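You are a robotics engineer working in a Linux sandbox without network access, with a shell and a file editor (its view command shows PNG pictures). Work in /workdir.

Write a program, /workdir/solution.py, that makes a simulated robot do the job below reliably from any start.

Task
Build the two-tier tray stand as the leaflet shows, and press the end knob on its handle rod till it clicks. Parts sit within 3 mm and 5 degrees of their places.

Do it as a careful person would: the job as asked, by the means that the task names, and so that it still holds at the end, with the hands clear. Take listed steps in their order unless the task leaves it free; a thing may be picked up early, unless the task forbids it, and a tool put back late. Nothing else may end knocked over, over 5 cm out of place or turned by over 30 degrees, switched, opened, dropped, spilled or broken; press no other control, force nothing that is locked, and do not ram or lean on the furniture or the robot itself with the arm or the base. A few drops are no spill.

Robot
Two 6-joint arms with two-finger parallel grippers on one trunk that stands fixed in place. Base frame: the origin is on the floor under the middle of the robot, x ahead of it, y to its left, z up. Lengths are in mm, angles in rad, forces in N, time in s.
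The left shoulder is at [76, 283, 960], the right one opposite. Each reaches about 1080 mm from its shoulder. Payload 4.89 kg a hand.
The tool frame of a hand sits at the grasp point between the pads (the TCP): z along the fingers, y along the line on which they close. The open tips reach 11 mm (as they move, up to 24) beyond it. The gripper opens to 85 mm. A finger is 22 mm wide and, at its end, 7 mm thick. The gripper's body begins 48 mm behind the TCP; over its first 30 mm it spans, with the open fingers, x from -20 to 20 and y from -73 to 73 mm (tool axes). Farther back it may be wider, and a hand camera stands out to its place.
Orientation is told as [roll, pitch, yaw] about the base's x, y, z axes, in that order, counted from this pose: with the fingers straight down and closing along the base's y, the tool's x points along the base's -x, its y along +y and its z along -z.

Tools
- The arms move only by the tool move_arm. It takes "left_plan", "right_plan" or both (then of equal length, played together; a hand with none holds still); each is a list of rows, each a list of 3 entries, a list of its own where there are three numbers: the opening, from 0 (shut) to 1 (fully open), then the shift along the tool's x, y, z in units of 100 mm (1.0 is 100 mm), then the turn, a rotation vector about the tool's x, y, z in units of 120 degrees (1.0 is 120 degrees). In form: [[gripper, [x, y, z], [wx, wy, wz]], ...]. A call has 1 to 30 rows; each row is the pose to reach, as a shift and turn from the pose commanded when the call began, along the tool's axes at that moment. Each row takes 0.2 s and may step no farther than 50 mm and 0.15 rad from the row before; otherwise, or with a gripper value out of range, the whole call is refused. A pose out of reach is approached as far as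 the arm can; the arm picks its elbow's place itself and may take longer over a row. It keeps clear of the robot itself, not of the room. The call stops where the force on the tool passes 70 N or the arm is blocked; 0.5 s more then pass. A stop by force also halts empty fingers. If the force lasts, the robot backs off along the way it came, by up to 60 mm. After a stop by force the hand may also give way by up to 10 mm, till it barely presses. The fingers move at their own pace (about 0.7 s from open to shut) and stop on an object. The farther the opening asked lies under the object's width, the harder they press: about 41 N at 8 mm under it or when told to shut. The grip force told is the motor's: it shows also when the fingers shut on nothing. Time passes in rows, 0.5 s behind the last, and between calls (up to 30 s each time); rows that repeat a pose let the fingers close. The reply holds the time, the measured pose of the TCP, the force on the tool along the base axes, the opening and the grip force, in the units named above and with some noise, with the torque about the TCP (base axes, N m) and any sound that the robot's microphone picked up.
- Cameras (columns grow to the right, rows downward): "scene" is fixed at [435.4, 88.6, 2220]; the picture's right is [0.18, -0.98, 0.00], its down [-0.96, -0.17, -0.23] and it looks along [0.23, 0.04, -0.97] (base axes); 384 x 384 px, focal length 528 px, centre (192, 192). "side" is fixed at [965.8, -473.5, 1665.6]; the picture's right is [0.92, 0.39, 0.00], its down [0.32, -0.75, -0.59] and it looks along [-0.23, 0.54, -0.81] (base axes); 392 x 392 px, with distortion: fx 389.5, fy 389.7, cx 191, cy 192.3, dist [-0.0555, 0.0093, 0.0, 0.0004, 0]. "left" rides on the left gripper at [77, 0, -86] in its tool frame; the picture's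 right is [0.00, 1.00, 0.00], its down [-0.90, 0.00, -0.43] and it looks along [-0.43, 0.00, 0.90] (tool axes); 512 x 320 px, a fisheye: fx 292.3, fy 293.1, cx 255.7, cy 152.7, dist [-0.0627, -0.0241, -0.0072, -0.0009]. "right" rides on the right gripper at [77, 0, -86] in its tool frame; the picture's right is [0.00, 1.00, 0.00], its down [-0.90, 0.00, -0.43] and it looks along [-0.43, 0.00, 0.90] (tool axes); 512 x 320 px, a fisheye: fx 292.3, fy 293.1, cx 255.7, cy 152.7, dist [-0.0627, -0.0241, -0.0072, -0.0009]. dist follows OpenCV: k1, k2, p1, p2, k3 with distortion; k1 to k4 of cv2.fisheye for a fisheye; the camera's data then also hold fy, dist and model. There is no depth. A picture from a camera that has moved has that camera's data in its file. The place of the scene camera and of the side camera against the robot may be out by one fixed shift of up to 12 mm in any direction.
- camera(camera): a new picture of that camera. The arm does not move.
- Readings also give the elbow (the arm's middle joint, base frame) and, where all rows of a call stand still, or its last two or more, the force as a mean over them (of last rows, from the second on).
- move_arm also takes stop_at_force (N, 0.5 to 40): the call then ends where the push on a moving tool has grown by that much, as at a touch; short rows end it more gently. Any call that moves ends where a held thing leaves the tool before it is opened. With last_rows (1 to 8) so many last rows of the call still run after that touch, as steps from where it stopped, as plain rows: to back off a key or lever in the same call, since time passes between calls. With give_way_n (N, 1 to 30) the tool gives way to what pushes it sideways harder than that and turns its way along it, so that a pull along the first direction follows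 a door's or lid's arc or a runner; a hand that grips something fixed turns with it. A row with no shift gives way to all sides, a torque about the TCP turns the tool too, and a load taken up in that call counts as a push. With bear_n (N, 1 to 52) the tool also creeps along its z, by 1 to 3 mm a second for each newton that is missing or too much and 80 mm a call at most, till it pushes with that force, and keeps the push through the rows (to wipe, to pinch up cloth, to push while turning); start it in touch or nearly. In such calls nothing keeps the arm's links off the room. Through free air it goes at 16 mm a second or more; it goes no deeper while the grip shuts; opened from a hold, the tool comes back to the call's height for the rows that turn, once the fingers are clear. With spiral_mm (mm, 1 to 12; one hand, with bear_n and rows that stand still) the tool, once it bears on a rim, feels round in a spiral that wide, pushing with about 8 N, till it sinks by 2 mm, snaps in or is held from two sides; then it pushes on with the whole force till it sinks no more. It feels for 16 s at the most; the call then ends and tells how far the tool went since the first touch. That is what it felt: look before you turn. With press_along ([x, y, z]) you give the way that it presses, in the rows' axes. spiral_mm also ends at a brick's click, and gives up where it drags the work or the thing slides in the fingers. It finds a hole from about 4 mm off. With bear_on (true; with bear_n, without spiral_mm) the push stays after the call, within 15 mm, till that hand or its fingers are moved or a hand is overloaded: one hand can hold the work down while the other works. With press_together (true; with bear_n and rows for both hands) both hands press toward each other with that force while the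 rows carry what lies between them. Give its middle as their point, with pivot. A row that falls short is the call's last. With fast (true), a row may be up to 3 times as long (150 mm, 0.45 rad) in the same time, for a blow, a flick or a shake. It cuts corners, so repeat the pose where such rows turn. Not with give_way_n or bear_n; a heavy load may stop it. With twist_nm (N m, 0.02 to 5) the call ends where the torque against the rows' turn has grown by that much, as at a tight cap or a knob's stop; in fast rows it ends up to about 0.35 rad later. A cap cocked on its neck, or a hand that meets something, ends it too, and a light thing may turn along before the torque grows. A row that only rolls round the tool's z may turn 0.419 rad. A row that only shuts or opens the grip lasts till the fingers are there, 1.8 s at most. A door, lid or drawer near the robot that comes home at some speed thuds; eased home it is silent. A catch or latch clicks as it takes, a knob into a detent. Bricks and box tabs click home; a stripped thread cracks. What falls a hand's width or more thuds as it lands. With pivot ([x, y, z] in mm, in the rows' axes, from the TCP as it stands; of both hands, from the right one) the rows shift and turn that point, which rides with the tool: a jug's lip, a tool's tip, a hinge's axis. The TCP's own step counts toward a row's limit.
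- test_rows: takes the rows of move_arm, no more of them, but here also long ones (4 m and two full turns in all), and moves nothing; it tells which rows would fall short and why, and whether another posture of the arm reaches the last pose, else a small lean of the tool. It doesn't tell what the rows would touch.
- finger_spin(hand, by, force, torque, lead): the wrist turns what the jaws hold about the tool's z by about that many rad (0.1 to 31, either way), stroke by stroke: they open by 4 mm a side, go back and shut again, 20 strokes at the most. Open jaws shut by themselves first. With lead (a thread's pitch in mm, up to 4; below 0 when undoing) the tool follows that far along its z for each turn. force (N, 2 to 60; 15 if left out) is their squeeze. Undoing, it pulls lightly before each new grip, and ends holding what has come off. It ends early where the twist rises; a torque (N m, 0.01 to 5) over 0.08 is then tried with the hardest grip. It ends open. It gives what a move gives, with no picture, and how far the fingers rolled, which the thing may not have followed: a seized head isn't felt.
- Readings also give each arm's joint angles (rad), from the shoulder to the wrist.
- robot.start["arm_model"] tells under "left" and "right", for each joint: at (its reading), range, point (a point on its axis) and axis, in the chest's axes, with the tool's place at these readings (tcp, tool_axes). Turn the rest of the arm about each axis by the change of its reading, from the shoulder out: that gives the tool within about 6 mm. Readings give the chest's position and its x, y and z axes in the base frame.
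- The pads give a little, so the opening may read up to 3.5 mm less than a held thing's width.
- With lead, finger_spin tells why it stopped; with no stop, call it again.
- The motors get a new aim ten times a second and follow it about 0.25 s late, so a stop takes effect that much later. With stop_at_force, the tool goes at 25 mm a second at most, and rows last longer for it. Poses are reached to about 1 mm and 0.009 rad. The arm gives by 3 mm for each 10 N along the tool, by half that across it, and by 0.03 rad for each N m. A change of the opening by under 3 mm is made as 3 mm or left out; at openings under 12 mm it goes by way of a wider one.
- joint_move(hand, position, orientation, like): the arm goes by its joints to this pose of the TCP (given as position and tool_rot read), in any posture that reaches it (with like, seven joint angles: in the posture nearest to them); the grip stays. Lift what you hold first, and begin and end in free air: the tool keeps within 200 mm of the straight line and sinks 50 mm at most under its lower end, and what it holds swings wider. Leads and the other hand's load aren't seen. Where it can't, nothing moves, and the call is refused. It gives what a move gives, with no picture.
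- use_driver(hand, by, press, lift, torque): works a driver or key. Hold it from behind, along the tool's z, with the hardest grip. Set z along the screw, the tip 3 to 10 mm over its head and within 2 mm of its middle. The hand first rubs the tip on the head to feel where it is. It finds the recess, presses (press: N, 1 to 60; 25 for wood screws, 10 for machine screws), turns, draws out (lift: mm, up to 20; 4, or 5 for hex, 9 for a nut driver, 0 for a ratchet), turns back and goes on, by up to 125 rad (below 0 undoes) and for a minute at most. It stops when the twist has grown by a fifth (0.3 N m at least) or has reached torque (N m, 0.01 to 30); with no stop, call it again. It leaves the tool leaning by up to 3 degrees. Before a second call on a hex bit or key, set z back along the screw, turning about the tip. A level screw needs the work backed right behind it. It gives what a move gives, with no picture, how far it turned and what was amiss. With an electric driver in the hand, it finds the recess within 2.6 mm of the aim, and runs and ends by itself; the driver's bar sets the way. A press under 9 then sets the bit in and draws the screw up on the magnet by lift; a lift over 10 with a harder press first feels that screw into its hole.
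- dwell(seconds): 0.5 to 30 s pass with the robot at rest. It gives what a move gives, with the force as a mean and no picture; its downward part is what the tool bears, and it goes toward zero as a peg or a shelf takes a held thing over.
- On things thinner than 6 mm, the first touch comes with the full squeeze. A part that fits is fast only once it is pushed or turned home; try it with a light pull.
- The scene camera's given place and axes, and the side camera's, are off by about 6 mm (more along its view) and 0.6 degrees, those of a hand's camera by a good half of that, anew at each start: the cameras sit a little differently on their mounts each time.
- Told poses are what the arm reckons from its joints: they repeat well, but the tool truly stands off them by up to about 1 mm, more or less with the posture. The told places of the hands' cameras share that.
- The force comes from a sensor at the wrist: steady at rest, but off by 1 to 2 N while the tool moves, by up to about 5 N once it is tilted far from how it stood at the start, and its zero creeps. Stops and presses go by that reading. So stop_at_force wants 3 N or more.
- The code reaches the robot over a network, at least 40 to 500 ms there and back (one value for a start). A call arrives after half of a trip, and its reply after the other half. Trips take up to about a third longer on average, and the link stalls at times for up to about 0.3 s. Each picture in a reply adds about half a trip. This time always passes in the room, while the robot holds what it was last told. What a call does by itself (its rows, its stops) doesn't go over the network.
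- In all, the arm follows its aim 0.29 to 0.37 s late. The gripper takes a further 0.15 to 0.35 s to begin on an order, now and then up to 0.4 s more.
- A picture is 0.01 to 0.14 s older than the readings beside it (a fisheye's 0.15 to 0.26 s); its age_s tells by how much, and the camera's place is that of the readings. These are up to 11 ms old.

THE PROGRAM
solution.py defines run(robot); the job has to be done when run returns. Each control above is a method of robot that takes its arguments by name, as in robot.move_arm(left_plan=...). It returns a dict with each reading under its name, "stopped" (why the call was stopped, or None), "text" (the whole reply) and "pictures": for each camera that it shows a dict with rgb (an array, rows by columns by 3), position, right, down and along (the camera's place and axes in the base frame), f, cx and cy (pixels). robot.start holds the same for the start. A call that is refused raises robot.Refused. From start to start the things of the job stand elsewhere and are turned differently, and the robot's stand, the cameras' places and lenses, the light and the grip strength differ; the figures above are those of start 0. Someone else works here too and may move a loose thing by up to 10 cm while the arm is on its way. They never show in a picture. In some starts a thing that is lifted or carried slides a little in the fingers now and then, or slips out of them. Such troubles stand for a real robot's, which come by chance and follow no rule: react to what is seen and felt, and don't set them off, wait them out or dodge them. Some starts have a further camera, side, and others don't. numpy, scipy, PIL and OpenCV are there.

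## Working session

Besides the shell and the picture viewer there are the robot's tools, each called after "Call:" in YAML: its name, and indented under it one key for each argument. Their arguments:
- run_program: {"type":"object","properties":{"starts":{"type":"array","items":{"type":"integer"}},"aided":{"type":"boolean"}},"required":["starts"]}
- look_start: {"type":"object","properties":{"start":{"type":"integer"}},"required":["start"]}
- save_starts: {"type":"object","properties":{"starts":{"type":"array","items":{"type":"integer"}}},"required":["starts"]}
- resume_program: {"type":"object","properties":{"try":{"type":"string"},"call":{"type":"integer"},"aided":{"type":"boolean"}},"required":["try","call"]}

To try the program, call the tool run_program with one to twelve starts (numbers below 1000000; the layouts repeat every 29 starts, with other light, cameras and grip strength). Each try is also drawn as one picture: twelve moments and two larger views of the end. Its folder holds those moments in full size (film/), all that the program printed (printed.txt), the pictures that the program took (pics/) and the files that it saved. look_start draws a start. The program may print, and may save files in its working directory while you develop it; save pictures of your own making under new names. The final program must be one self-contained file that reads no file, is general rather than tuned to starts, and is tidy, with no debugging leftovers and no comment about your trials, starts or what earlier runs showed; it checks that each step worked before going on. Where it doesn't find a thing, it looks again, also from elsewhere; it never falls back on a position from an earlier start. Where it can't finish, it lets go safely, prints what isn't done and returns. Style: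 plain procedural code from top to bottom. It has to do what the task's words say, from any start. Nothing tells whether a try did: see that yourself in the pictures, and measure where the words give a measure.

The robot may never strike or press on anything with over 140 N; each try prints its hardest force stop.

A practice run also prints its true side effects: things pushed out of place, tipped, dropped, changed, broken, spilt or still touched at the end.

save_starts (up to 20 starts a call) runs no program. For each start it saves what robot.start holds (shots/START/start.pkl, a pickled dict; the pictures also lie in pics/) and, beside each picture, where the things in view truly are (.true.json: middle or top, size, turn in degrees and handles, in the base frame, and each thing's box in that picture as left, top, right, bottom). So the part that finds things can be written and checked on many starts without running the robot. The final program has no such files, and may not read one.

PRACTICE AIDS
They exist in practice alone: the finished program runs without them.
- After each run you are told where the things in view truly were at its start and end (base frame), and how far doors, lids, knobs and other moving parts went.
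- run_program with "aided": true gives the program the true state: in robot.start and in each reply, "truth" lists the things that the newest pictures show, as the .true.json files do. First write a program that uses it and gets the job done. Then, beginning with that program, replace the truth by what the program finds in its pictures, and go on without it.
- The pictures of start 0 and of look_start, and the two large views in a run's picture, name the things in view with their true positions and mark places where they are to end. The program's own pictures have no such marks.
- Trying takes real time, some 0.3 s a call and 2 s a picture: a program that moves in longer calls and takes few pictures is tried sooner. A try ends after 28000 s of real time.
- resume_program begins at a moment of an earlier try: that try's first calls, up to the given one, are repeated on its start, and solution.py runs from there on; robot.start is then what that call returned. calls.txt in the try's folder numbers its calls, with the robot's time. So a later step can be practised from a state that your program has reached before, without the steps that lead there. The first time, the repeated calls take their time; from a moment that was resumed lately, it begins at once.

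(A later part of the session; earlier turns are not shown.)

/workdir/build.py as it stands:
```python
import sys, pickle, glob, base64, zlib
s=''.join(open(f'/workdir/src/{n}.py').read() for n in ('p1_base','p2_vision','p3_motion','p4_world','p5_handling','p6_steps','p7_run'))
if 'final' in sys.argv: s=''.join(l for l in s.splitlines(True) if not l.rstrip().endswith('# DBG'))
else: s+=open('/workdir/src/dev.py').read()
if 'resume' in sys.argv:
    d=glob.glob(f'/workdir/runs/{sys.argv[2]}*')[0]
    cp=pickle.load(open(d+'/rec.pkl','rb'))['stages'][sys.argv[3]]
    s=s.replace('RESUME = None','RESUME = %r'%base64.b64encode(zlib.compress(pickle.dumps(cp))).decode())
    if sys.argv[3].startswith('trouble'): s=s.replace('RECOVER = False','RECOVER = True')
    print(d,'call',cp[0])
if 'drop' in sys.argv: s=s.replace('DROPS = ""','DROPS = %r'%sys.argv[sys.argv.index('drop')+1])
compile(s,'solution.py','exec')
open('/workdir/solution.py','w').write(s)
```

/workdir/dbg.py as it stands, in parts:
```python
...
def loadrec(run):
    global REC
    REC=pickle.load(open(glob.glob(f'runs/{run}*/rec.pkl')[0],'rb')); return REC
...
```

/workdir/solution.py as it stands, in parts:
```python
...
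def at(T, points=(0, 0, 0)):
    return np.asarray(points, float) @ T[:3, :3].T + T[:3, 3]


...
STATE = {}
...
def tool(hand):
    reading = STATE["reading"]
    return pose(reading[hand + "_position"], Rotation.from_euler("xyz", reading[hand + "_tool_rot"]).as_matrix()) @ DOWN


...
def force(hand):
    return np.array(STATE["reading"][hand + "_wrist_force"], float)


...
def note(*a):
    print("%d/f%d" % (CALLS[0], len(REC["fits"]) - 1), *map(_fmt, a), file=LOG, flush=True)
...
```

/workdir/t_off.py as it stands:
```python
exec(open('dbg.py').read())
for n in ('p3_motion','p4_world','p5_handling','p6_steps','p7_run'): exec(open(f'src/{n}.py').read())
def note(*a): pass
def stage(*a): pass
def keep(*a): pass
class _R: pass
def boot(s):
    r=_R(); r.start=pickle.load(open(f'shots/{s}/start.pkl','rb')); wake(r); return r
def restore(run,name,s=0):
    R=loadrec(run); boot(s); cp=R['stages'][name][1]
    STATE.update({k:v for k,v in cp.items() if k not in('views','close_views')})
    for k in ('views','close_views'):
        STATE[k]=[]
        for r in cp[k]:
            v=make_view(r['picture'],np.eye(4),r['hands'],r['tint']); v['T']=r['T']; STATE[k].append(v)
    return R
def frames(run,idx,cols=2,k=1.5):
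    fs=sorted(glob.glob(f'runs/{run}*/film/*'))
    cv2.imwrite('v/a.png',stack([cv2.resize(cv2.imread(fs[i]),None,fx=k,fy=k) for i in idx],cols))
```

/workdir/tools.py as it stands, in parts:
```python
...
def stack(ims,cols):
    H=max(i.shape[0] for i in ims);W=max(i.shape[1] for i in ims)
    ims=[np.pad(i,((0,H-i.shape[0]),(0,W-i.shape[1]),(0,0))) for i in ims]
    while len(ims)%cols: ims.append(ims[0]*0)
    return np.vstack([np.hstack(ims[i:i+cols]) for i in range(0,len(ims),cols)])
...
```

Call:
run_program:
  starts: [49,50,51,52,53,54,55,56,57,58,59,60]
  aided: true

```text
start 49: the program ran to its end; ended at 526 s after 301 calls; force stops 0; side effects: none; picture: runs/028_start49/film.png
truly, at the start (base frame, mm): wide pine tray middle [886.0, 25.0, 758.0], turned -113.0 degrees; narrow pine tray middle [847.0, 364.0, 758.0], turned 157.0 degrees; pine upright middle [788.0, -236.0, 761.0], turned 153.0 degrees; pine upright middle [747.0, -317.0, 761.0], turned 153.0 degrees; handle rod middle [641.0, 72.0, 764.0], turned -175.0 degrees; end knob middle [635.0, -137.0, 751.0], turned 102.0 degrees; batten rest middle [773.0, -279.0, 748.0], turned -117.0 degrees; rod rest middle [639.0, 78.0, 752.0], turned -85.0 degrees
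truly, at the end (base frame, mm): wide pine tray middle [840.0, 85.0, 758.0], turned -90.0 degrees; narrow pine tray middle [840.0, 84.0, 883.0], turned 90.0 degrees; pine upright middle [841.0, 216.0, 855.0], turned -90.0 degrees; pine upright middle [839.0, -46.0, 855.0], turned -90.0 degrees; handle rod middle [840.0, 91.0, 945.0], turned 0.0 degrees; end knob middle [840.0, -63.0, 945.0], turned 0.0 degrees; batten rest middle [773.0, -279.0, 748.0], turned -117.0 degrees

start 50: the program ran to its end; ended at 1074 s after 581 calls; force stops 0; side effects: none; picture: runs/028_start50/film.png
truly, at the start (base frame, mm): wide pine tray middle [879.0, 32.0, 758.0], turned 180.0 degrees; narrow pine tray middle [826.0, 426.0, 758.0], turned -170.0 degrees; pine upright middle [798.0, -176.0, 761.0], turned -151.0 degrees; pine upright middle [843.0, -255.0, 761.0], turned -151.0 degrees; handle rod middle [692.0, 146.0, 764.0], turned -175.0 degrees; end knob middle [755.0, 294.0, 751.0], turned -91.0 degrees; rod rest middle [691.0, 152.0, 752.0], turned -85.0 degrees; batten rest middle [826.0, -212.0, 748.0], turned -61.0 degrees
truly, at the end (base frame, mm): wide pine tray middle [839.0, 100.0, 758.0], turned 90.0 degrees; narrow pine tray middle [838.0, 100.0, 883.0], turned -90.0 degrees; pine upright middle [838.0, -31.0, 855.0], turned -90.0 degrees; pine upright middle [840.0, 231.0, 855.0], turned -90.0 degrees; handle rod middle [839.0, 106.0, 945.0], turned 0.0 degrees; end knob middle [839.0, -48.0, 945.0], turned 180.0 degrees; rod rest middle [644.0, 135.0, 752.0], turned -109.0 degrees
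right upright: the upright does not go into its slot
right upright: the upright does not go into its slot
right upright: there is no clear way for the left hand
right upright: the upright does not go into its slot
narrow: the part slipped out of the left hand

start 51: the program ran to its end; ended at 692 s after 376 calls; force stops 0; side effects: none; picture: runs/028_start51/film.png
truly, at the start (base frame, mm): wide pine tray middle [850.0, 148.0, 758.0], turned 95.0 degrees; narrow pine tray middle [794.0, 420.0, 758.0], turned 6.0 degrees; pine upright middle [821.0, -188.0, 761.0], turned -163.0 degrees; pine upright middle [847.0, -275.0, 761.0], turned -163.0 degrees; handle rod middle [692.0, 164.0, 764.0], turned 175.0 degrees; end knob middle [803.0, -60.0, 751.0], turned -172.0 degrees; rod rest middle [692.0, 170.0, 752.0], turned -95.0 degrees
truly, at the end (base frame, mm): wide pine tray middle [850.0, 148.0, 758.0], turned 95.0 degrees; narrow pine tray middle [850.0, 148.0, 883.0], turned 95.0 degrees; pine upright middle [861.0, 18.0, 855.0], turned -85.0 degrees; pine upright middle [839.0, 278.0, 855.0], turned -85.0 degrees; handle rod middle [850.0, 152.0, 945.0], turned 5.0 degrees; end knob middle [863.0, -1.0, 945.0], turned 5.0 degrees; rod rest middle [692.0, 170.0, 752.0], turned -95.0 degrees
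knob: the part slipped out of the right hand

start 52: the program ran to its end; ended at 560 s after 282 calls; force stops 0; side effects: none; picture: runs/028_start52/film.png
truly, at the start (base frame, mm): wide pine tray middle [918.0, 77.0, 758.0], turned -88.0 degrees; narrow pine tray middle [897.0, 416.0, 758.0], turned 149.0 degrees; pine upright middle [898.0, -161.0, 761.0], turned 156.0 degrees; pine upright middle [862.0, -243.0, 761.0], turned 156.0 degrees; handle rod middle [691.0, 150.0, 764.0], turned -178.0 degrees; end knob middle [931.0, -392.0, 751.0], turned -116.0 degrees; rod rest middle [690.0, 156.0, 752.0], turned -88.0 degrees; batten rest middle [886.0, -205.0, 748.0], turned -114.0 degrees
truly, at the end (base frame, mm): wide pine tray middle [839.0, 99.0, 758.0], turned -89.0 degrees; narrow pine tray middle [839.0, 98.0, 883.0], turned 91.0 degrees; pine upright middle [841.0, -33.0, 855.0], turned -89.0 degrees; pine upright middle [838.0, 229.0, 855.0], turned -89.0 degrees; handle rod middle [839.0, 102.0, 945.0], turned 1.0 degrees; end knob middle [841.0, -52.0, 945.0], turned -179.0 degrees; rod rest middle [691.0, 156.0, 752.0], turned -88.0 degrees

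start 53: the program ran to its end; ended at 470 s after 277 calls; force stops 0; side effects: none; picture: runs/028_start53/film.png
truly, at the start (base frame, mm): wide pine tray middle [824.0, 83.0, 758.0], turned -95.0 degrees; narrow pine tray middle [841.0, 452.0, 758.0], turned 83.0 degrees; pine upright middle [852.0, -208.0, 761.0], turned -175.0 degrees; pine upright middle [859.0, -298.0, 761.0], turned -175.0 degrees; handle rod middle [668.0, 101.0, 764.0], turned -173.0 degrees; end knob middle [951.0, -106.0, 751.0], turned 125.0 degrees; rod rest middle [666.0, 108.0, 752.0], turned -83.0 degrees; batten rest middle [862.0, -253.0, 748.0], turned -85.0 degrees
truly, at the end (base frame, mm): wide pine tray middle [824.0, 82.0, 758.0], turned -95.0 degrees; narrow pine tray middle [824.0, 82.0, 883.0], turned 85.0 degrees; pine upright middle [812.0, -48.0, 855.0], turned -95.0 degrees; pine upright middle [837.0, 212.0, 855.0], turned -96.0 degrees; handle rod middle [824.0, 86.0, 945.0], turned -5.0 degrees; end knob middle [809.0, -67.0, 945.0], turned -5.0 degrees

start 54: the program ran to its end; ended at 573 s after 298 calls; force stops 0; side effects: none; picture: runs/028_start54/film.png
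truly, at the start (base frame, mm): wide pine tray middle [854.0, 79.0, 758.0], turned 64.0 degrees; narrow pine tray middle [816.0, 455.0, 758.0], turned 8.0 degrees; pine upright middle [841.0, -183.0, 761.0], turned -167.0 degrees; pine upright middle [862.0, -270.0, 761.0], turned -167.0 degrees; handle rod middle [644.0, 204.0, 764.0], turned 174.0 degrees; end knob middle [670.0, -33.0, 751.0], turned -106.0 degrees; rod rest middle [644.0, 210.0, 752.0], turned -97.0 degrees; batten rest middle [858.0, -225.0, 748.0], turned -77.0 degrees
truly, at the end (base frame, mm): wide pine tray middle [840.0, 100.0, 758.0], turned 90.0 degrees; narrow pine tray middle [839.0, 99.0, 883.0], turned 90.0 degrees; pine upright middle [840.0, -32.0, 855.0], turned -90.0 degrees; pine upright middle [839.0, 230.0, 855.0], turned -90.0 degrees; handle rod middle [839.0, 103.0, 945.0], turned 0.0 degrees; end knob middle [840.0, -51.0, 945.0], turned -180.0 degrees; rod rest middle [644.0, 210.0, 752.0], turned -96.0 degrees

start 55: the program ran to its end; ended at 705 s after 311 calls; force stops 0; side effects: none; picture: runs/028_start55/film.png
truly, at the start (base frame, mm): wide pine tray middle [876.0, 87.0, 758.0], turned 101.0 degrees; narrow pine tray middle [839.0, 461.0, 758.0], turned -19.0 degrees; pine upright middle [813.0, -207.0, 761.0], turned 164.0 degrees; pine upright middle [787.0, -294.0, 761.0], turned 164.0 degrees; handle rod middle [731.0, 109.0, 764.0], turned -180.0 degrees; end knob middle [683.0, 84.0, 751.0], turned 42.0 degrees; batten rest middle [806.0, -252.0, 748.0], turned -106.0 degrees; rod rest middle [730.0, 115.0, 752.0], turned -90.0 degrees
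truly, at the end (base frame, mm): wide pine tray middle [860.0, 100.0, 758.0], turned 90.0 degrees; narrow pine tray middle [859.0, 99.0, 883.0], turned -90.0 degrees; pine upright middle [861.0, -32.0, 855.0], turned -90.0 degrees; pine upright middle [859.0, 230.0, 855.0], turned -90.0 degrees; handle rod middle [860.0, 103.0, 945.0], turned 1.0 degrees; end knob middle [861.0, -51.0, 945.0], turned -179.0 degrees; batten rest middle [806.0, -252.0, 748.0], turned -106.0 degrees
knob: the part slipped out of the right hand

start 56: the program ran to its end; ended at 527 s after 292 calls; force stops 0; side effects: none; picture: runs/028_start56/film.png
truly, at the start (base frame, mm): wide pine tray middle [897.0, 70.0, 758.0], turned -89.0 degrees; narrow pine tray middle [889.0, 429.0, 758.0], turned -80.0 degrees; pine upright middle [815.0, -168.0, 761.0], turned 177.0 degrees; pine upright middle [810.0, -258.0, 761.0], turned 177.0 degrees; handle rod middle [772.0, 201.0, 764.0], turned -179.0 degrees; end knob middle [725.0, -41.0, 751.0], turned 75.0 degrees; rod rest middle [771.0, 208.0, 752.0], turned -89.0 degrees; batten rest middle [819.0, -213.0, 748.0], turned -93.0 degrees
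truly, at the end (base frame, mm): wide pine tray middle [890.0, 120.0, 758.0], turned -90.0 degrees; narrow pine tray middle [889.0, 120.0, 883.0], turned -90.0 degrees; pine upright middle [890.0, -11.0, 855.0], turned -90.0 degrees; pine upright middle [889.0, 251.0, 855.0], turned -90.0 degrees; handle rod middle [889.0, 126.0, 945.0], turned 0.0 degrees; end knob middle [890.0, -28.0, 945.0], turned 0.0 degrees; rod rest middle [769.0, 208.0, 752.0], turned -90.0 degrees

start 57: the program ran to its end; ended at 575 s after 286 calls; force stops 0; side effects: none; picture: runs/028_start57/film.png
truly, at the start (base frame, mm): wide pine tray middle [817.0, 19.0, 758.0], turned -94.0 degrees; narrow pine tray middle [943.0, 334.0, 758.0], turned 91.0 degrees; pine upright middle [706.0, -225.0, 761.0], turned 176.0 degrees; pine upright middle [700.0, -315.0, 761.0], turned 176.0 degrees; handle rod middle [672.0, 149.0, 764.0], turned -172.0 degrees; end knob middle [681.0, -109.0, 751.0], turned 134.0 degrees; rod rest middle [670.0, 155.0, 752.0], turned -82.0 degrees; batten rest middle [710.0, -271.0, 748.0], turned -94.0 degrees
truly, at the end (base frame, mm): wide pine tray middle [817.0, 18.0, 758.0], turned -94.0 degrees; narrow pine tray middle [816.0, 18.0, 883.0], turned 86.0 degrees; pine upright middle [825.0, 149.0, 855.0], turned -94.0 degrees; pine upright middle [808.0, -113.0, 855.0], turned -94.0 degrees; handle rod middle [816.0, 23.0, 945.0], turned -4.0 degrees; end knob middle [806.0, -131.0, 945.0], turned -4.0 degrees; batten rest middle [710.0, -271.0, 748.0], turned -94.0 degrees; rod rest middle [671.0, 155.0, 752.0], turned -82.0 degrees

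start 58: the program ran to its end; ended at 674 s after 344 calls; force stops 0; side effects: none; picture: runs/028_start58/film.png
truly, at the start (base frame, mm): wide pine tray middle [851.0, 130.0, 758.0], turned 66.0 degrees; narrow pine tray middle [819.0, 474.0, 758.0], turned 46.0 degrees; pine upright middle [795.0, -192.0, 761.0], turned 146.0 degrees; pine upright middle [745.0, -267.0, 761.0], turned 146.0 degrees; handle rod middle [681.0, 159.0, 764.0], turned -180.0 degrees; end knob middle [631.0, 56.0, 751.0], turned 78.0 degrees; rod rest middle [680.0, 165.0, 752.0], turned -90.0 degrees; batten rest middle [776.0, -233.0, 748.0], turned -124.0 degrees
truly, at the end (base frame, mm): wide pine tray middle [840.0, 99.0, 758.0], turned 90.0 degrees; narrow pine tray middle [839.0, 98.0, 883.0], turned 90.0 degrees; pine upright middle [840.0, -33.0, 855.0], turned -90.0 degrees; pine upright middle [839.0, 229.0, 855.0], turned -90.0 degrees; handle rod middle [840.0, 103.0, 945.0], turned 1.0 degrees; end knob middle [841.0, -51.0, 945.0], turned -179.0 degrees; batten rest middle [776.0, -233.0, 748.0], turned -124.0 degrees; rod rest middle [681.0, 165.0, 752.0], turned -90.0 degrees
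knob: the part slipped out of the right hand

start 59: the program ran to its end; ended at 618 s after 321 calls; force stops 0; side effects: none; picture: runs/028_start59/film.png
truly, at the start (base frame, mm): wide pine tray middle [831.0, 17.0, 758.0], turned -78.0 degrees; narrow pine tray middle [802.0, 345.0, 758.0], turned 48.0 degrees; pine upright middle [773.0, -302.0, 761.0], turned -171.0 degrees; pine upright middle [787.0, -391.0, 761.0], turned -171.0 degrees; handle rod middle [675.0, -61.0, 764.0], turned 176.0 degrees; end knob middle [798.0, -180.0, 751.0], turned -80.0 degrees; batten rest middle [786.0, -345.0, 748.0], turned -81.0 degrees; rod rest middle [675.0, -54.0, 752.0], turned -94.0 degrees
truly, at the end (base frame, mm): wide pine tray middle [840.0, 29.0, 758.0], turned -90.0 degrees; narrow pine tray middle [840.0, 29.0, 883.0], turned 90.0 degrees; pine upright middle [839.0, 160.0, 855.0], turned -90.0 degrees; pine upright middle [840.0, -102.0, 855.0], turned -90.0 degrees; handle rod middle [839.0, 34.0, 945.0], turned 0.0 degrees; end knob middle [840.0, -120.0, 945.0], turned -180.0 degrees; batten rest middle [786.0, -346.0, 748.0], turned -81.0 degrees
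narrow: the part is far off its way

start 60: the program ran to its end; ended at 722 s after 322 calls; force stops 0; side effects: none; picture: runs/028_start60/film.png
truly, at the start (base frame, mm): wide pine tray middle [852.0, 57.0, 758.0], turned -89.0 degrees; narrow pine tray middle [908.0, 395.0, 758.0], turned 1.0 degrees; pine upright middle [813.0, -236.0, 761.0], turned 174.0 degrees; pine upright middle [805.0, -325.0, 761.0], turned 174.0 degrees; handle rod middle [684.0, 75.0, 764.0], turned -169.0 degrees; end knob middle [775.0, -138.0, 751.0], turned -28.0 degrees; rod rest middle [682.0, 81.0, 752.0], turned -79.0 degrees; batten rest middle [815.0, -281.0, 748.0], turned -96.0 degrees
truly, at the end (base frame, mm): wide pine tray middle [851.0, 57.0, 758.0], turned -89.0 degrees; narrow pine tray middle [851.0, 56.0, 883.0], turned 91.0 degrees; pine upright middle [848.0, 187.0, 855.0], turned -89.0 degrees; pine upright middle [854.0, -74.0, 855.0], turned -89.0 degrees; handle rod middle [851.0, 61.0, 945.0], turned 1.0 degrees; end knob middle [854.0, -93.0, 945.0], turned -179.0 degrees; batten rest middle [815.0, -281.0, 748.0], turned -96.0 degrees
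narrow: the part slipped out of the left hand
```

```bash
cd /workdir && awk '/stage fetch right upright/{f=1} f' runs/028_start50/log.txt | grep -vE "tried|candidate|parts |again" | cut -c1-170 | head -64
```

```text
92/f73 === stage fetch right upright t 202.80
92/f73 located upright [797.86, -175.46, 762.57] [0.87, 0.49, 0.0] [-0.49, 0.87, 0.0] 0.79
92/f73   grasp 0.00 (right [762.61, -195.41, 779.34] [0.0, 0.0, -1.0] [-0.87, -0.49, -0.0] 62)
101/f76 gripped upright 46.10 [0.2, -0.2, 0.6] [0.08, -0.44, -0.39]
103/f77   hold unclear 0.76 104.44
103/f86   in hand right upright change [-0.21, 0.35, 0.79] [0.0007, -0.0021, 0.0018] 0.76 104.44
103/f86   carry at 863.71 0
105/f87   hold unclear 0.53 102.62
105/f96   in hand right upright change [-2.79, 0.21, 1.6] [0.0144, 0.0634, -0.0005] 0.73 108.60
109/f97   in hand right upright change [0.51, -0.69, -0.01] [-0.0064, 0.002, 0.0001] 0.81 257.38
112/f97 handover 9.90 [-1.4, -0.3, -2.0] [0.0, 2.3, 0.0]
116/f97 === stage insert right upright t 246.50
116/f97   carry at 920.61 0
120/f98   measured [839.67, 99.37, 739.74] 0.06 ((0.92 543.50) (0.88 230.19))
120/f99   in hand left upright change [0.57, 0.44, 0.76] [-0.0079, -0.0024, -0.0055] 0.88 230.19
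124/f100   measured [839.5, 99.4, 739.55] 0.05 ((0.92 495.99) (0.80 242.20))
124/f101   in hand left upright change [-0.05, -0.26, 0.12] [-0.0062, -0.0009, -0.0063] 0.80 242.21
124/f101   line up [-0.9, 0.35, -1.69] [0.002, 0.0039, -0.0071]
128/f101   settled [0.2, -0.57, 0.41] [0.002, 0.0039, 0.0019]
129/f101   push left 17 went [0.0, -0.5, -16.7] [-0.7, -0.5, -2.0] None
130/f101   push left 25.80 went [0.3, -0.1, -22.7] [-1.0, -0.1, 3.9] None
134/f102   measured [839.47, 99.72, 739.56] -0.03 ((0.94 490.02) (0.86 243.43))
134/f103   in hand left upright change [0.32, 0.22, 0.55] [-0.0037, 0.0014, -0.0034] 0.86 244.44
134/f103   line up [-0.43, -0.06, 4.64] [0.0018, 0.0028, -0.0049]
139/f103   settled [0.47, 0.14, -0.06] [0.0018, 0.0028, -0.0049]
142/f104   measured [839.44, 99.81, 739.68] -0.04 ((0.92 494.75) (0.83 242.09))
142/f105   in hand left upright change [-0.11, 0.26, -0.26] [-0.003, -0.0009, -0.0029] 0.83 242.09
142/f105   line up [0.42, -0.07, -0.2] [0.0017, 0.0037, -0.0092]
146/f105   settled [-0.28, -0.48, 0.3] [0.0017, 0.0037, 0.0008]
147/f105   ! move_arm stopped in row 12 (left hand): the force on the tool changed by as much as was asked; the commanded pose now lies on the row's line, as far along as
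147/f105   push left 17 went [0.0, -0.4, -12.5] [-1.0, -0.6, -2.5] stopped in row 12 (left hand): the force on the tool changed by as much as was asked; the commanded pos
151/f106   measured [839.24, 99.94, 739.76] -0.17 ((0.92 495.42) (0.80 242.07))
151/f107   in hand left upright change [-0.06, -0.26, -0.13] [-0.0018, 0.001, -0.0024] 0.80 242.07
151/f107   line up [-0.67, -0.16, -0.32] [0.0019, 0.0027, -0.0035]
155/f107   settled [-0.46, 0.24, 0.22] [0.0039, -0.0024, 0.0036]
156/f107   ! move_arm stopped in row 12 (left hand): the force on the tool changed by as much as was asked; the commanded pose now lies on the row's line, as far along as
156/f107   push left 17 went [-0.5, 0.0, -11.1] [-0.8, -0.4, -0.8] stopped in row 12 (left hand): the force on the tool changed by as much as was asked; the commanded pos
160/f108   measured [839.24, 99.88, 739.8] -0.20 ((0.93 495.35) (0.84 242.00))
160/f109   in hand left upright change [0.003, 0.0982, 0.076] [-0.0003, 0.0013, -0.0022] 0.84 242.01
160/f109   line up [-0.45, 0.02, 0.61] [0.0053, -0.0007, -0.0005]
162/f109   settled [0.04, -0.12, -0.29] [-0.0033, -0.0014, -0.002]
163/f109   ! move_arm stopped in row 12 (left hand): the force on the tool changed by as much as was asked; the commanded pose now lies on the row's line, as far along as
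163/f109   push left 17 went [0.0, 0.0, -11.8] [-0.8, 0.0, -0.8] stopped in row 12 (left hand): the force on the tool changed by as much as was asked; the commanded pose 
167/f110   measured [839.25, 99.89, 739.81] -0.15 ((0.92 494.28) (0.86 245.00))
167/f111   in hand left upright change [0.05, 0.24, -0.03] [-0.0013, -0.0011, -0.0006] 0.85 245.01
167/f111   line up [-0.06, -0.41, 0.02] [-0.0036, -0.0004, -0.0028]
168/f111   settled [-0.06, -0.51, -0.08] [-0.0036, -0.0004, -0.0028]
169/f111   ! move_arm stopped in row 12 (left hand): the force on the tool changed by as much as was asked; the commanded pose now lies on the row's line, as far along as
169/f111   push left 17 went [-0.1, -0.1, -11.7] [-0.8, -0.6, -0.2] stopped in row 12 (left hand): the force on the tool changed by as much as was asked; the commanded po
170/f111 TROUBLE right upright the upright does not go into its slot 
170/f111 === stage trouble right upright 0 t 317.00
175/f111   push left 10 went [-0.1, 0.1, 9.8] [-0.6, -0.6, -2.1] None
175/f111   carry at 915.30 2
183/f113   measured [839.25, 101.37, 740.51] -0.11 ((0.92 1151.46))
183/f114 === stage fetch right upright t 347.90
183/f114 === stage insert right upright t 347.90
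183/f114   carry at 928.47 2
187/f115   measured [839.39, 99.98, 740.37] -0.12 ((0.93 535.66) (0.83 231.69))
187/f116   in hand left upright change [3.78, -0.32, 3.56] [0.0024, -0.0125, 0.0038] 0.83 231.70
191/f117   measured [839.19, 99.68, 739.82] -0.14 ((0.93 497.79) (0.82 242.36))
191/f118   in hand left upright change [0.62, 0.05, 1.01] [-0.0006, 0.0013, -0.0022] 0.82 242.36
191/f118   line up [0.12, -0.53, -1.11] [0.0021, -0.0025, 0.0003]
192/f118   settled [0.12, -0.33, -0.21] [0.0021, -0.0025, 0.0003]
193/f118   ! move_arm stopped in row 12 (left hand): the force on the tool changed by as much as was asked; the commanded pose now lies on the row's line, as far along as
```

```bash
cd /workdir && awk '/stage fetch narrow/{f=1} f' runs/028_start59/log.txt | grep -vE "candidate|parts |again" | cut -c1-150 | head -42
```

```text
148/f92 === stage fetch narrow t 286.50
148/f92 located narrow [801.68, 345.5, 757.2] [-0.0, -0.0, 1.0] [-0.75, 0.67, 0.0] 0.95
148/f92   grasp 7.34 (left [760.29, 382.42, 774.32] [0.0, 0.0, -1.0] [-0.67, -0.75, -0.0] 25.00)
157/f95 gripped narrow 8.80 [-0.3, -0.1, 0.1] [-0.27, 0.05, -0.38]
159/f96   hold unclear 0.77 114.20
159/f98   tried narrow [878.41, 422.84, 748.2] [0.42, 0.5, 0.76] 0.17 85.04
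159/f99   tried narrow [775.69, 317.51, 805.77] [0.01, -0.01, 1.0] 0.80 126.00
159/f100   tried narrow [811.63, 356.84, 810.64] [-0.01, 0.0, 1.0] 0.81 113.20
159/f101   tried narrow [780.35, 321.91, 811.06] [-0.0, 0.0, 1.0] 0.77 113.20
159/f102   tried narrow [894.63, 450.71, 737.94] [0.45, 0.48, 0.75] 0.30 42.00
159/f103   tried narrow [921.34, 472.47, 741.41] [0.38, 0.38, 0.84] 0.20 40.88
159/f104   tried narrow [800.32, 344.25, 811.2] [-0.0, 0.0, 1.0] 0.77 113.20
159/f105   tried narrow [755.84, 294.29, 809.64] [-0.01, 0.01, 1.0] 0.86 110.60
159/f105   in hand left narrow change [69.49, 0.41, 3.03] [0.0207, -0.0004, -0.002] 0.86 110.60
159/f105   carry at 1019.02 0
160/f105 === stage insert narrow t 318.20
161/f106   in hand left narrow change [-0.41, -0.64, -0.55] [-0.0027, 0.0007, 0.0003] 0.87 112.80
167/f107   measured [839.02, 29.51, 740.4] 0.51 ((0.88 694.54) (0.45 576.17))
167/f108   measured [838.98, 29.79, 740.57] 0.55 ((0.89 694.49) (0.45 572.84))
167/f109   hold unclear 0.37 577.09
167/f111   tried narrow [838.92, 101.26, 999.17] [0.02, 0.01, 1.0] 0.86 540.29
167/f112   tried narrow [839.18, 86.52, 999.02] [0.02, 0.01, 1.0] 0.65 553.40
167/f113   tried narrow [839.09, 115.77, 998.75] [0.02, 0.01, 1.0] 0.71 522.28
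167/f114   tried narrow [839.29, 131.98, 998.41] [0.02, 0.0, 1.0] 0.55 535.18
167/f115   tried narrow [838.95, 116.07, 960.39] [0.07, 0.0, 1.0] 0.36 663.83
167/f116   tried narrow [838.6, 59.52, 999.62] [0.03, 0.01, 1.0] 0.41 567.44
167/f117   tried narrow [840.76, 67.8, 957.4] [0.02, 0.08, 1.0] 0.32 756.32
167/f118   tried narrow [838.92, 101.52, 999.27] [0.02, 0.01, 1.0] 0.86 540.21
167/f118   in hand left narrow change [-70.93, -0.36, -3.08] [-0.0192, 0.0039, 0.0017] 0.86 540.21
167/f119   measured [838.92, 30.02, 739.17] 0.57 ((0.88 714.66) (0.86 538.22))
167/f120   in hand left narrow change [0.3, 0.6, 0.43] [0.0025, 0.002, 0.0013] 0.86 538.18
167/f120   line up [1.02, -70.45, -8.82] [0.0081, -0.0167, 0.0069]
167/f120 TROUBLE narrow the part is far off its way 
167/f120 === stage trouble narrow 0 t 327.70
171/f120   carry at 1016.67 0
179/f122   measured [838.03, 29.44, 740.83] 0.40 ((0.88 1428.97))
179/f123 === stage fetch narrow t 361.50
179/f123   carry at 1015.04 0
180/f123 === stage insert narrow t 370.20
181/f124   in hand left narrow change [-0.0, -0.05, 1.81] [0.0071, -0.0075, -0.0028] 0.91 116.40
187/f125   measured [838.6, 29.47, 739.32] 0.54 ((0.89 723.46) (0.83 586.22))
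187/f126   in hand left narrow change [0.82, 0.13, -1.88] [-0.0087, 0.005, 0.0025] 0.85 584.20
```

```bash
cd /workdir && awk '/stage trouble right upright 1/{f=1} f' runs/028_start50/log.txt | grep -E "stage|TROUBLE|put down|located|push|heard|carry|seated" | grep -v "! move_arm stopped" | cut -c1-120 | head -48; grep -B12 "change \[33.99" runs/026_start41/log.txt | grep unclear
python3 - <<'E'
exec(open('/workdir/t_off.py').read())
R=loadrec('028_start50'); last=None
for v in R['views']:
    for t in v.get('truth') or []:
        if 'rod rest' in t['name']:
            p=[t[k] for k in t if k not in('name','box','size','handles')][:2]
            if p!=last: print(v['call'],p); last=p
E
```

```text
225/f126 === stage trouble right upright 1 t 409.30
230/f126   push left 10 went [0.4, -0.2, 9.8] [-1.2, -0.7, -2.7] None
230/f126   carry at 921.50 2
245/f129 put down upright [690.0, 20.0, 762.93] [-0.0, -1.0, 0.0]
245/f129 TROUBLE right upright there is no clear way for the left hand 
245/f129 === stage trouble right upright 2 t 452.60
252/f132 === stage fetch right upright t 473.20
252/f132 === stage insert right upright t 473.20
252/f132   carry at 935.46 2
264/f136   push left 17 went [-0.3, 0.4, -11.0] [-0.6, -0.6, -1.4] stopped in row 12 (left hand): the force on the tool 
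271/f141   push left 17 went [-0.3, 0.2, -11.7] [-1.0, -1.1, -0.7] stopped in row 12 (left hand): the force on the tool 
281/f143   push left 17 went [-0.5, 0.0, -12.2] [-0.6, -0.9, -0.7] stopped in row 12 (left hand): the force on the tool 
290/f145   push left 17 went [0.3, 0.0, -11.8] [-0.8, -1.3, -0.2] stopped in row 12 (left hand): the force on the tool c
296/f147   push left 17 went [0.3, -0.1, -11.5] [-0.7, -1.2, -1.1] stopped in row 12 (left hand): the force on the tool 
297/f147 TROUBLE right upright the upright does not go into its slot 
297/f147 === stage trouble right upright 3 t 539.20
302/f147   push left 10 went [-0.3, 0.2, 10.7] [-0.6, -1.0, -2.4] None
302/f147   carry at 925.80 2
317/f150 put down upright [690.0, -100.0, 762.93] [0.0, 1.0, 0.0]
317/f150   carry at 939.46 0
322/f151   push left 26 went [0.2, -0.2, -25.0] [-1.2, -1.3, 0.5] None
327/f151 === stage fetch right upright t 605.90
333/f161 located upright [689.73, -99.75, 763.79] [-0.0, 1.0, -0.0] [0.01, -0.0, -1.0] 0.87
345/f165 === stage insert right upright t 646.70
345/f165   carry at 925.40 0
359/f169   push left 17 went [0.6, -0.2, -16.5] [-0.8, -1.2, -1.3] None
360/f169   push left 26.00 went [-0.6, 0.1, -22.8] [-0.9, -0.7, 4.7] None
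373/f173   push left 17 went [0.1, -0.2, -17.0] [-1.0, -1.0, -1.8] None
374/f173   push left 25.50 went [-0.6, 0.0, -22.7] [-1.0, -0.5, 3.3] None
380/f175 seated right upright [0.22, -0.27, 0.54] [0.0012, -0.0019, 0.0022]
380/f175 === stage fetch narrow t 699.60
380/f175 located narrow [825.76, 425.07, 757.93] [-0.0, -0.01, 1.0] [-0.17, 0.99, 0.01] 0.94
390/f178 TROUBLE narrow the part slipped out of the left hand 
390/f178 === stage trouble narrow 0 t 721.30
401/f183 === stage fetch narrow t 741.40
407/f187 located narrow [825.45, 424.36, 757.53] [-0.0, -0.0, 1.0] [-0.17, 0.99, -0.0] 0.96
417/f191   carry at 1020.51 0
418/f191 === stage insert narrow t 782.10
433/f196   push left 16 went [-0.6, 0.4, -16.1] [0.4, -0.5, -2.2] None
434/f196   push left 93.40 went [0.8, -0.3, -90.9] [0.0, -0.9, 1.6] None
440/f198 seated narrow [-0.22, -0.45, 0.78] [0.0015, -0.0086, -0.0022]
440/f198 === stage fetch rod t 818.60
440/f198 located rod [692.17, 144.17, 757.46] [-0.08, 1.0, 0.0] [-0.0, 0.0, -1.0] 0.88
451/f201 located rod [641.81, 128.71, 762.96] [0.33, 0.94, -0.0] [0.08, -0.03, -1.0] 0.90
461/f205   carry at 840.63 2
464/f206 === stage insert rod t 878.00
487/f212   push left 21 went [-0.3, -20.7, -0.2] [-1.1, 0.0, -1.9] None
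496/f214   push left 237.26 went [-2.5, -237.2, -0.3] [-1.5, -0.3, -1.3] None
90/f50   hold unclear 0.49 244.68
4 [[691.0, 152.0, 752.0], -85.0]
51 [[644.0, 135.0, 752.0], -109.0]
```

```bash
cd /workdir && python3 - <<'E'
exec(open('/workdir/t_off.py').read())
import re
for run in sorted(glob.glob('runs/028*')+glob.glob('runs/025*')):
    out=[]; y=0
    for l in open(run+'/log.txt'):
        if 'handover' in l: y=0; x=0
        if 'in hand left upright' in l:
            a=re.findall(r'\[[^\]]*\]',l); r=json.loads(a[1]); y+=(r[0]+r[2])/2**.5
        if 'push left 17' in l: out.append('%.3f%s'%(y,'!' if 'stopped' in l else ''))
    print(run[5:],*out[:9])
E
```

```text
025_start29 -0.021 -0.018
025_start30 -0.015 -0.009
025_start31 -0.001 -0.019
025_start32 -0.011! -0.016 -0.014
025_start33 -0.007 -0.010
025_start34 -0.008 -0.007
025_start35 -0.004! -0.004 -0.008
025_start36 -0.007 -0.007
025_start37 -0.020 -0.017 -0.016
025_start38 -0.016 -0.014
025_start39 -0.009 -0.007
025_start40 -0.010! -0.011 -0.006 -0.011
028_start49 -0.015! -0.013 0.000
028_start50 -0.013 -0.018 -0.028! -0.030! -0.032! -0.034! -0.031! -0.031! -0.031!
028_start51 0.004 -0.006
028_start52 0.001 0.000
028_start53 -0.009 -0.014
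028_start54 -0.020 -0.010
028_start55 -0.004 -0.012
028_start56 -0.004 -0.013
028_start57 0.003 -0.003
028_start58 -0.019 -0.015
028_start59 -0.007 0.001
028_start60 -0.008 -0.009
```

```bash
cd /workdir && awk '/stage wide/{f=1} /stage fetch left/{f=0} f' runs/028_start50/log.txt | grep -vE "tried|candidate|parts " | cut -c1-170; rm -f v/a.png; python3 - <<'E'
exec(open('/workdir/t_off.py').read())
R=loadrec('028_start50')
ims=[cv2.resize(v['picture']['rgb'][:,:,::-1],None,fx=1,fy=1) for v in R['views'] if 28<v['call']<=53]
print([v['call'] for v in R['views'] if 28<v['call']<=53])
cv2.imwrite('v/a.png',stack(ims[-6:],3))
E
```

```text
33/f30 === stage wide t 68.30
33/f30 located wide [878.71, 33.1, 758.51] [-0.0, -0.0, 1.0] [0.0, 1.0, 0.0] 0.98
33/f30 site [840.0, 100.0, 740.51] 0.00 0.00 now 247.27 False
33/f30 located wide [878.71, 33.1, 758.51] [-0.0, -0.0, 1.0] [0.0, 1.0, 0.0] 0.98
33/f30   grasp 1.20 (left [873.62, -47.37, 777.69] [0.3, -0.0, -0.96] [0.96, -0.0, 0.3] 25.00)
36/f31   again wide [879.9, 31.62, 757.86] 0.99 421.17
38/f32   again wide [880.05, 31.33, 757.35] 0.98 292.77
38/f33   again wide [879.98, 31.46, 757.61] 0.99 718.10
42/f33 gripped wide 8.70 [-0.2, 0.2, -0.3] [-0.03, 0.18, 0.6]
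42/f33 carry wide 0.00
46/f33   push left 4 went [0.1, 0.0, -3.6] [-0.5, -1.4, 0.6] None
51/f34   again wide [839.86, 99.23, 757.38] 0.91 519.16
[30, 32, 36, 38, 51]
```

View /workdir/v/a.png

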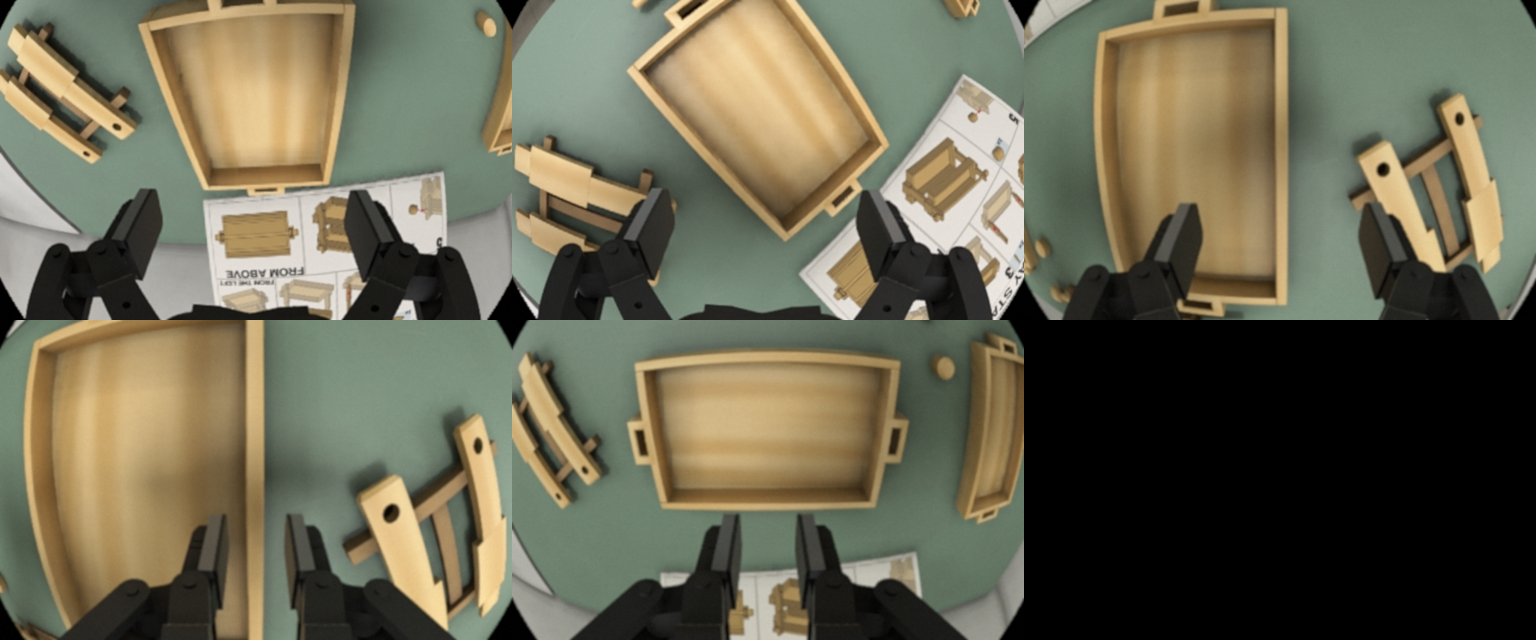

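```bash
cd /workdir && python3 build.py resume 028_start50 "wide" && cat >> solution.py <<'E'

_play2 = play
def play(plans, **o):
    if "left" in STATE["held"] and not o:
        P = plans["left"]
        for i in range(0, len(P), 2):
            _play2({"left": P[i:i + 2]})
            out = STATE["robot"].camera(camera="side" if "side" in STATE["robot"].start["pictures"] else "scene")
            note("STEP", at(tool("left")), force("left"), [[t[k] for k in t if k not in ("name", "box", "size", "handles")][:2] for t in out["truth"] if "rod rest" in t["name"] or "wide" in t["name"]])
        return None
    return _play2(plans, **o)
STEPS = {"wide": set_wide_tray}
E
```

```text
/workdir/runs/028_start50 call 33
```

Call:
resume_program:
  try: "028_start50"
  call: 33
  aided: true

```text
start 50: the program ran to its end; ended at 162 s after 94 calls; force stops 0; side effects: none; picture: runs/029_start50/film.png
truly, at the start (base frame, mm): wide pine tray middle [879.0, 32.0, 758.0], turned 180.0 degrees; narrow pine tray middle [826.0, 426.0, 758.0], turned -170.0 degrees; pine upright middle [798.0, -176.0, 761.0], turned -151.0 degrees; pine upright middle [843.0, -255.0, 761.0], turned -151.0 degrees; handle rod middle [692.0, 146.0, 764.0], turned -175.0 degrees; end knob middle [755.0, 294.0, 751.0], turned -91.0 degrees; rod rest middle [691.0, 152.0, 752.0], turned -85.0 degrees; batten rest middle [826.0, -212.0, 748.0], turned -61.0 degrees
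truly, at the end (base frame, mm): wide pine tray middle [840.0, 99.0, 758.0], turned 90.0 degrees; narrow pine tray middle [826.0, 426.0, 758.0], turned -170.0 degrees; pine upright middle [798.0, -176.0, 761.0], turned -151.0 degrees; pine upright middle [843.0, -255.0, 761.0], turned -151.0 degrees; handle rod middle [642.0, 131.0, 764.0], turned -19.0 degrees; end knob middle [755.0, 294.0, 751.0], turned -91.0 degrees; rod rest middle [645.0, 137.0, 752.0], turned -109.0 degrees
```

```bash
cd /workdir && grep -E "STEP|carry" runs/029*/log.txt | cut -c1-170
```

```text
42/f2 carry wide 0.00
44/f2 STEP [875.6, -48.8, 802.4] [-0.4, 0.2, -3.2] (((880.00 32.00 783.00) 180.00) ((691.00 152.00 752.00) -85.00))
46/f2 STEP [875.6, -49.6, 828.5] [-0.2, -0.1, -3.2] (((880.00 31.00 810.00) 180.00) ((691.00 152.00 752.00) -85.00))
48/f2 STEP [871.6, -44.5, 828.6] [0.3, 0.5, -3.4] (((866.00 35.00 806.00) -173.00) ((691.00 152.00 752.00) -85.00))
50/f2 STEP [868.6, -40.2, 828.3] [0.1, -0.1, -3.7] (((852.00 37.00 802.00) -166.00) ((691.00 152.00 752.00) -85.00))
52/f2 STEP [865.4, -36.0, 828.5] [-0.3, -0.5, -3.1] (((839.00 37.00 798.00) -158.00) ((691.00 152.00 752.00) -85.00))
54/f2 STEP [862.3, -31.4, 828.7] [-0.2, 0.1, -3.4] (((826.00 36.00 796.00) -151.00) ((691.00 152.00 752.00) -85.00))
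56/f2 STEP [858.9, -27.1, 829.0] [-0.3, -0.3, -2.8] (((814.00 34.00 794.00) -144.00) ((691.00 152.00 752.00) -85.00))
58/f2 STEP [855.1, -22.6, 828.8] [0.6, 0.0, -1.1] (((802.00 31.00 794.00) -136.00) ((688.00 147.00 752.00) -87.00))
60/f2 STEP [851.7, -17.7, 829.4] [0.7, 0.8, 0.8] (((792.00 28.00 795.00) -129.00) ((688.00 146.00 752.00) -87.00))
62/f2 STEP [847.9, -13.3, 829.4] [1.1, -0.1, 1.2] (((782.00 22.00 795.00) -121.00) ((683.00 140.00 752.00) -91.00))
64/f2 STEP [844.7, -8.7, 829.8] [0.4, 0.6, 0.3] (((774.00 17.00 794.00) -112.00) ((680.00 138.00 752.00) -92.00))
66/f2 STEP [841.5, -4.6, 829.5] [1.1, -0.4, 0.9] (((768.00 10.00 794.00) -104.00) ((680.00 138.00 752.00) -92.00))
68/f2 STEP [838.2, 0.6, 828.8] [0.5, 0.8, 0.6] (((763.00 3.00 795.00) -96.00) ((677.00 138.00 752.00) -94.00))
70/f2 STEP [834.5, 4.2, 829.7] [-0.3, 0.0, 0.0] (((759.00 -4.00 797.00) -88.00) ((663.00 137.00 752.00) -100.00))
72/f2 STEP [831.7, 9.0, 829.0] [0.5, -0.1, -0.4] (((757.00 -11.00 799.00) -80.00) ((654.00 138.00 752.00) -104.00))
74/f2 STEP [828.1, 13.4, 828.9] [0.3, 0.1, -1.0] (((756.00 -17.00 800.00) -72.00) ((649.00 139.00 752.00) -107.00))
76/f2 STEP [825.5, 17.4, 828.7] [-0.5, -1.2, -3.3] (((759.00 -23.00 802.00) -64.00) ((646.00 138.00 752.00) -108.00))
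78/f2 STEP [821.8, 22.1, 827.9] [-0.5, -0.3, -3.2] (((760.00 -28.00 805.00) -56.00) ((645.00 137.00 752.00) -109.00))
80/f2 STEP [818.7, 26.5, 828.3] [-0.6, -0.7, -3.2] (((764.00 -32.00 808.00) -47.00) ((645.00 137.00 752.00) -109.00))
82/f2 STEP [814.6, 31.5, 828.2] [0.2, -0.3, -2.9] (((767.00 -34.00 812.00) -39.00) ((645.00 137.00 752.00) -109.00))
84/f2 STEP [811.8, 34.9, 828.5] [-0.2, -0.2, -2.9] (((773.00 -37.00 815.00) -31.00) ((645.00 137.00 752.00) -109.00))
86/f2 STEP [808.1, 39.9, 828.6] [-0.2, -0.3, -3.2] (((779.00 -37.00 818.00) -23.00) ((645.00 137.00 752.00) -109.00))
88/f2 STEP [804.8, 44.6, 828.4] [0.0, -0.5, -3.2] (((786.00 -36.00 821.00) -14.00) ((645.00 137.00 752.00) -109.00))
90/f2 STEP [801.9, 49.1, 828.9] [-0.4, -0.6, -3.4] (((793.00 -33.00 823.00) -6.00) ((645.00 137.00 752.00) -109.00))
92/f2 STEP [798.3, 53.8, 827.8] [-0.3, -0.3, -2.9] (((800.00 -29.00 824.00) 1.00) ((645.00 137.00 752.00) -109.00))
94/f2 STEP [794.8, 58.3, 828.4] [-0.2, -0.4, -3.0] (((808.00 -24.00 826.00) 9.00) ((645.00 137.00 752.00) -109.00))
96/f2 STEP [790.9, 61.9, 827.9] [-0.6, 0.2, -2.9] (((815.00 -17.00 827.00) 17.00) ((645.00 137.00 752.00) -109.00))
98/f2 STEP [788.2, 66.4, 827.7] [-0.3, -0.2, -2.9] (((822.00 -9.00 827.00) 24.00) ((645.00 137.00 752.00) -109.00))
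100/f2 STEP [784.2, 71.5, 828.5] [-0.1, 0.1, -2.9] (((828.00 1.00 828.00) 32.00) ((645.00 137.00 752.00) -109.00))
102/f2 STEP [781.5, 75.6, 828.5] [-0.4, -0.6, -3.0] (((834.00 12.00 827.00) 39.00) ((645.00 137.00 752.00) -109.00))
104/f2 STEP [777.7, 79.5, 828.7] [-0.2, -0.1, -2.8] (((838.00 23.00 825.00) 47.00) ((645.00 137.00 752.00) -109.00))
106/f2 STEP [774.9, 84.3, 828.3] [-0.2, -0.6, -3.3] (((842.00 36.00 823.00) 55.00) ((645.00 137.00 752.00) -109.00))
108/f2 STEP [771.2, 89.0, 828.4] [0.0, -0.5, -2.7] (((844.00 50.00 821.00) 62.00) ((645.00 137.00 752.00) -109.00))
110/f2 STEP [767.7, 93.5, 828.2] [-0.2, -0.7, -3.0] (((844.00 64.00 818.00) 70.00) ((645.00 137.00 752.00) -109.00))
112/f2 STEP [764.2, 98.1, 828.6] [-0.1, -0.3, -2.7] (((843.00 78.00 814.00) 78.00) ((645.00 137.00 752.00) -109.00))
114/f2 STEP [761.2, 102.7, 827.9] [-0.1, -0.7, -3.0] (((842.00 93.00 810.00) 86.00) ((645.00 137.00 752.00) -109.00))
116/f2 STEP [759.3, 104.2, 815.7] [-0.3, -0.5, -3.1] (((839.00 100.00 796.00) 90.00) ((645.00 137.00 752.00) -109.00))
118/f2 STEP [759.3, 104.6, 791.9] [0.3, -0.6, -0.7] (((840.00 100.00 773.00) 90.00) ((645.00 137.00 752.00) -109.00))
120/f2 STEP [759.6, 104.1, 779.1] [-0.4, -0.8, -0.7] (((840.00 100.00 761.00) 90.00) ((645.00 137.00 752.00) -109.00))
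```

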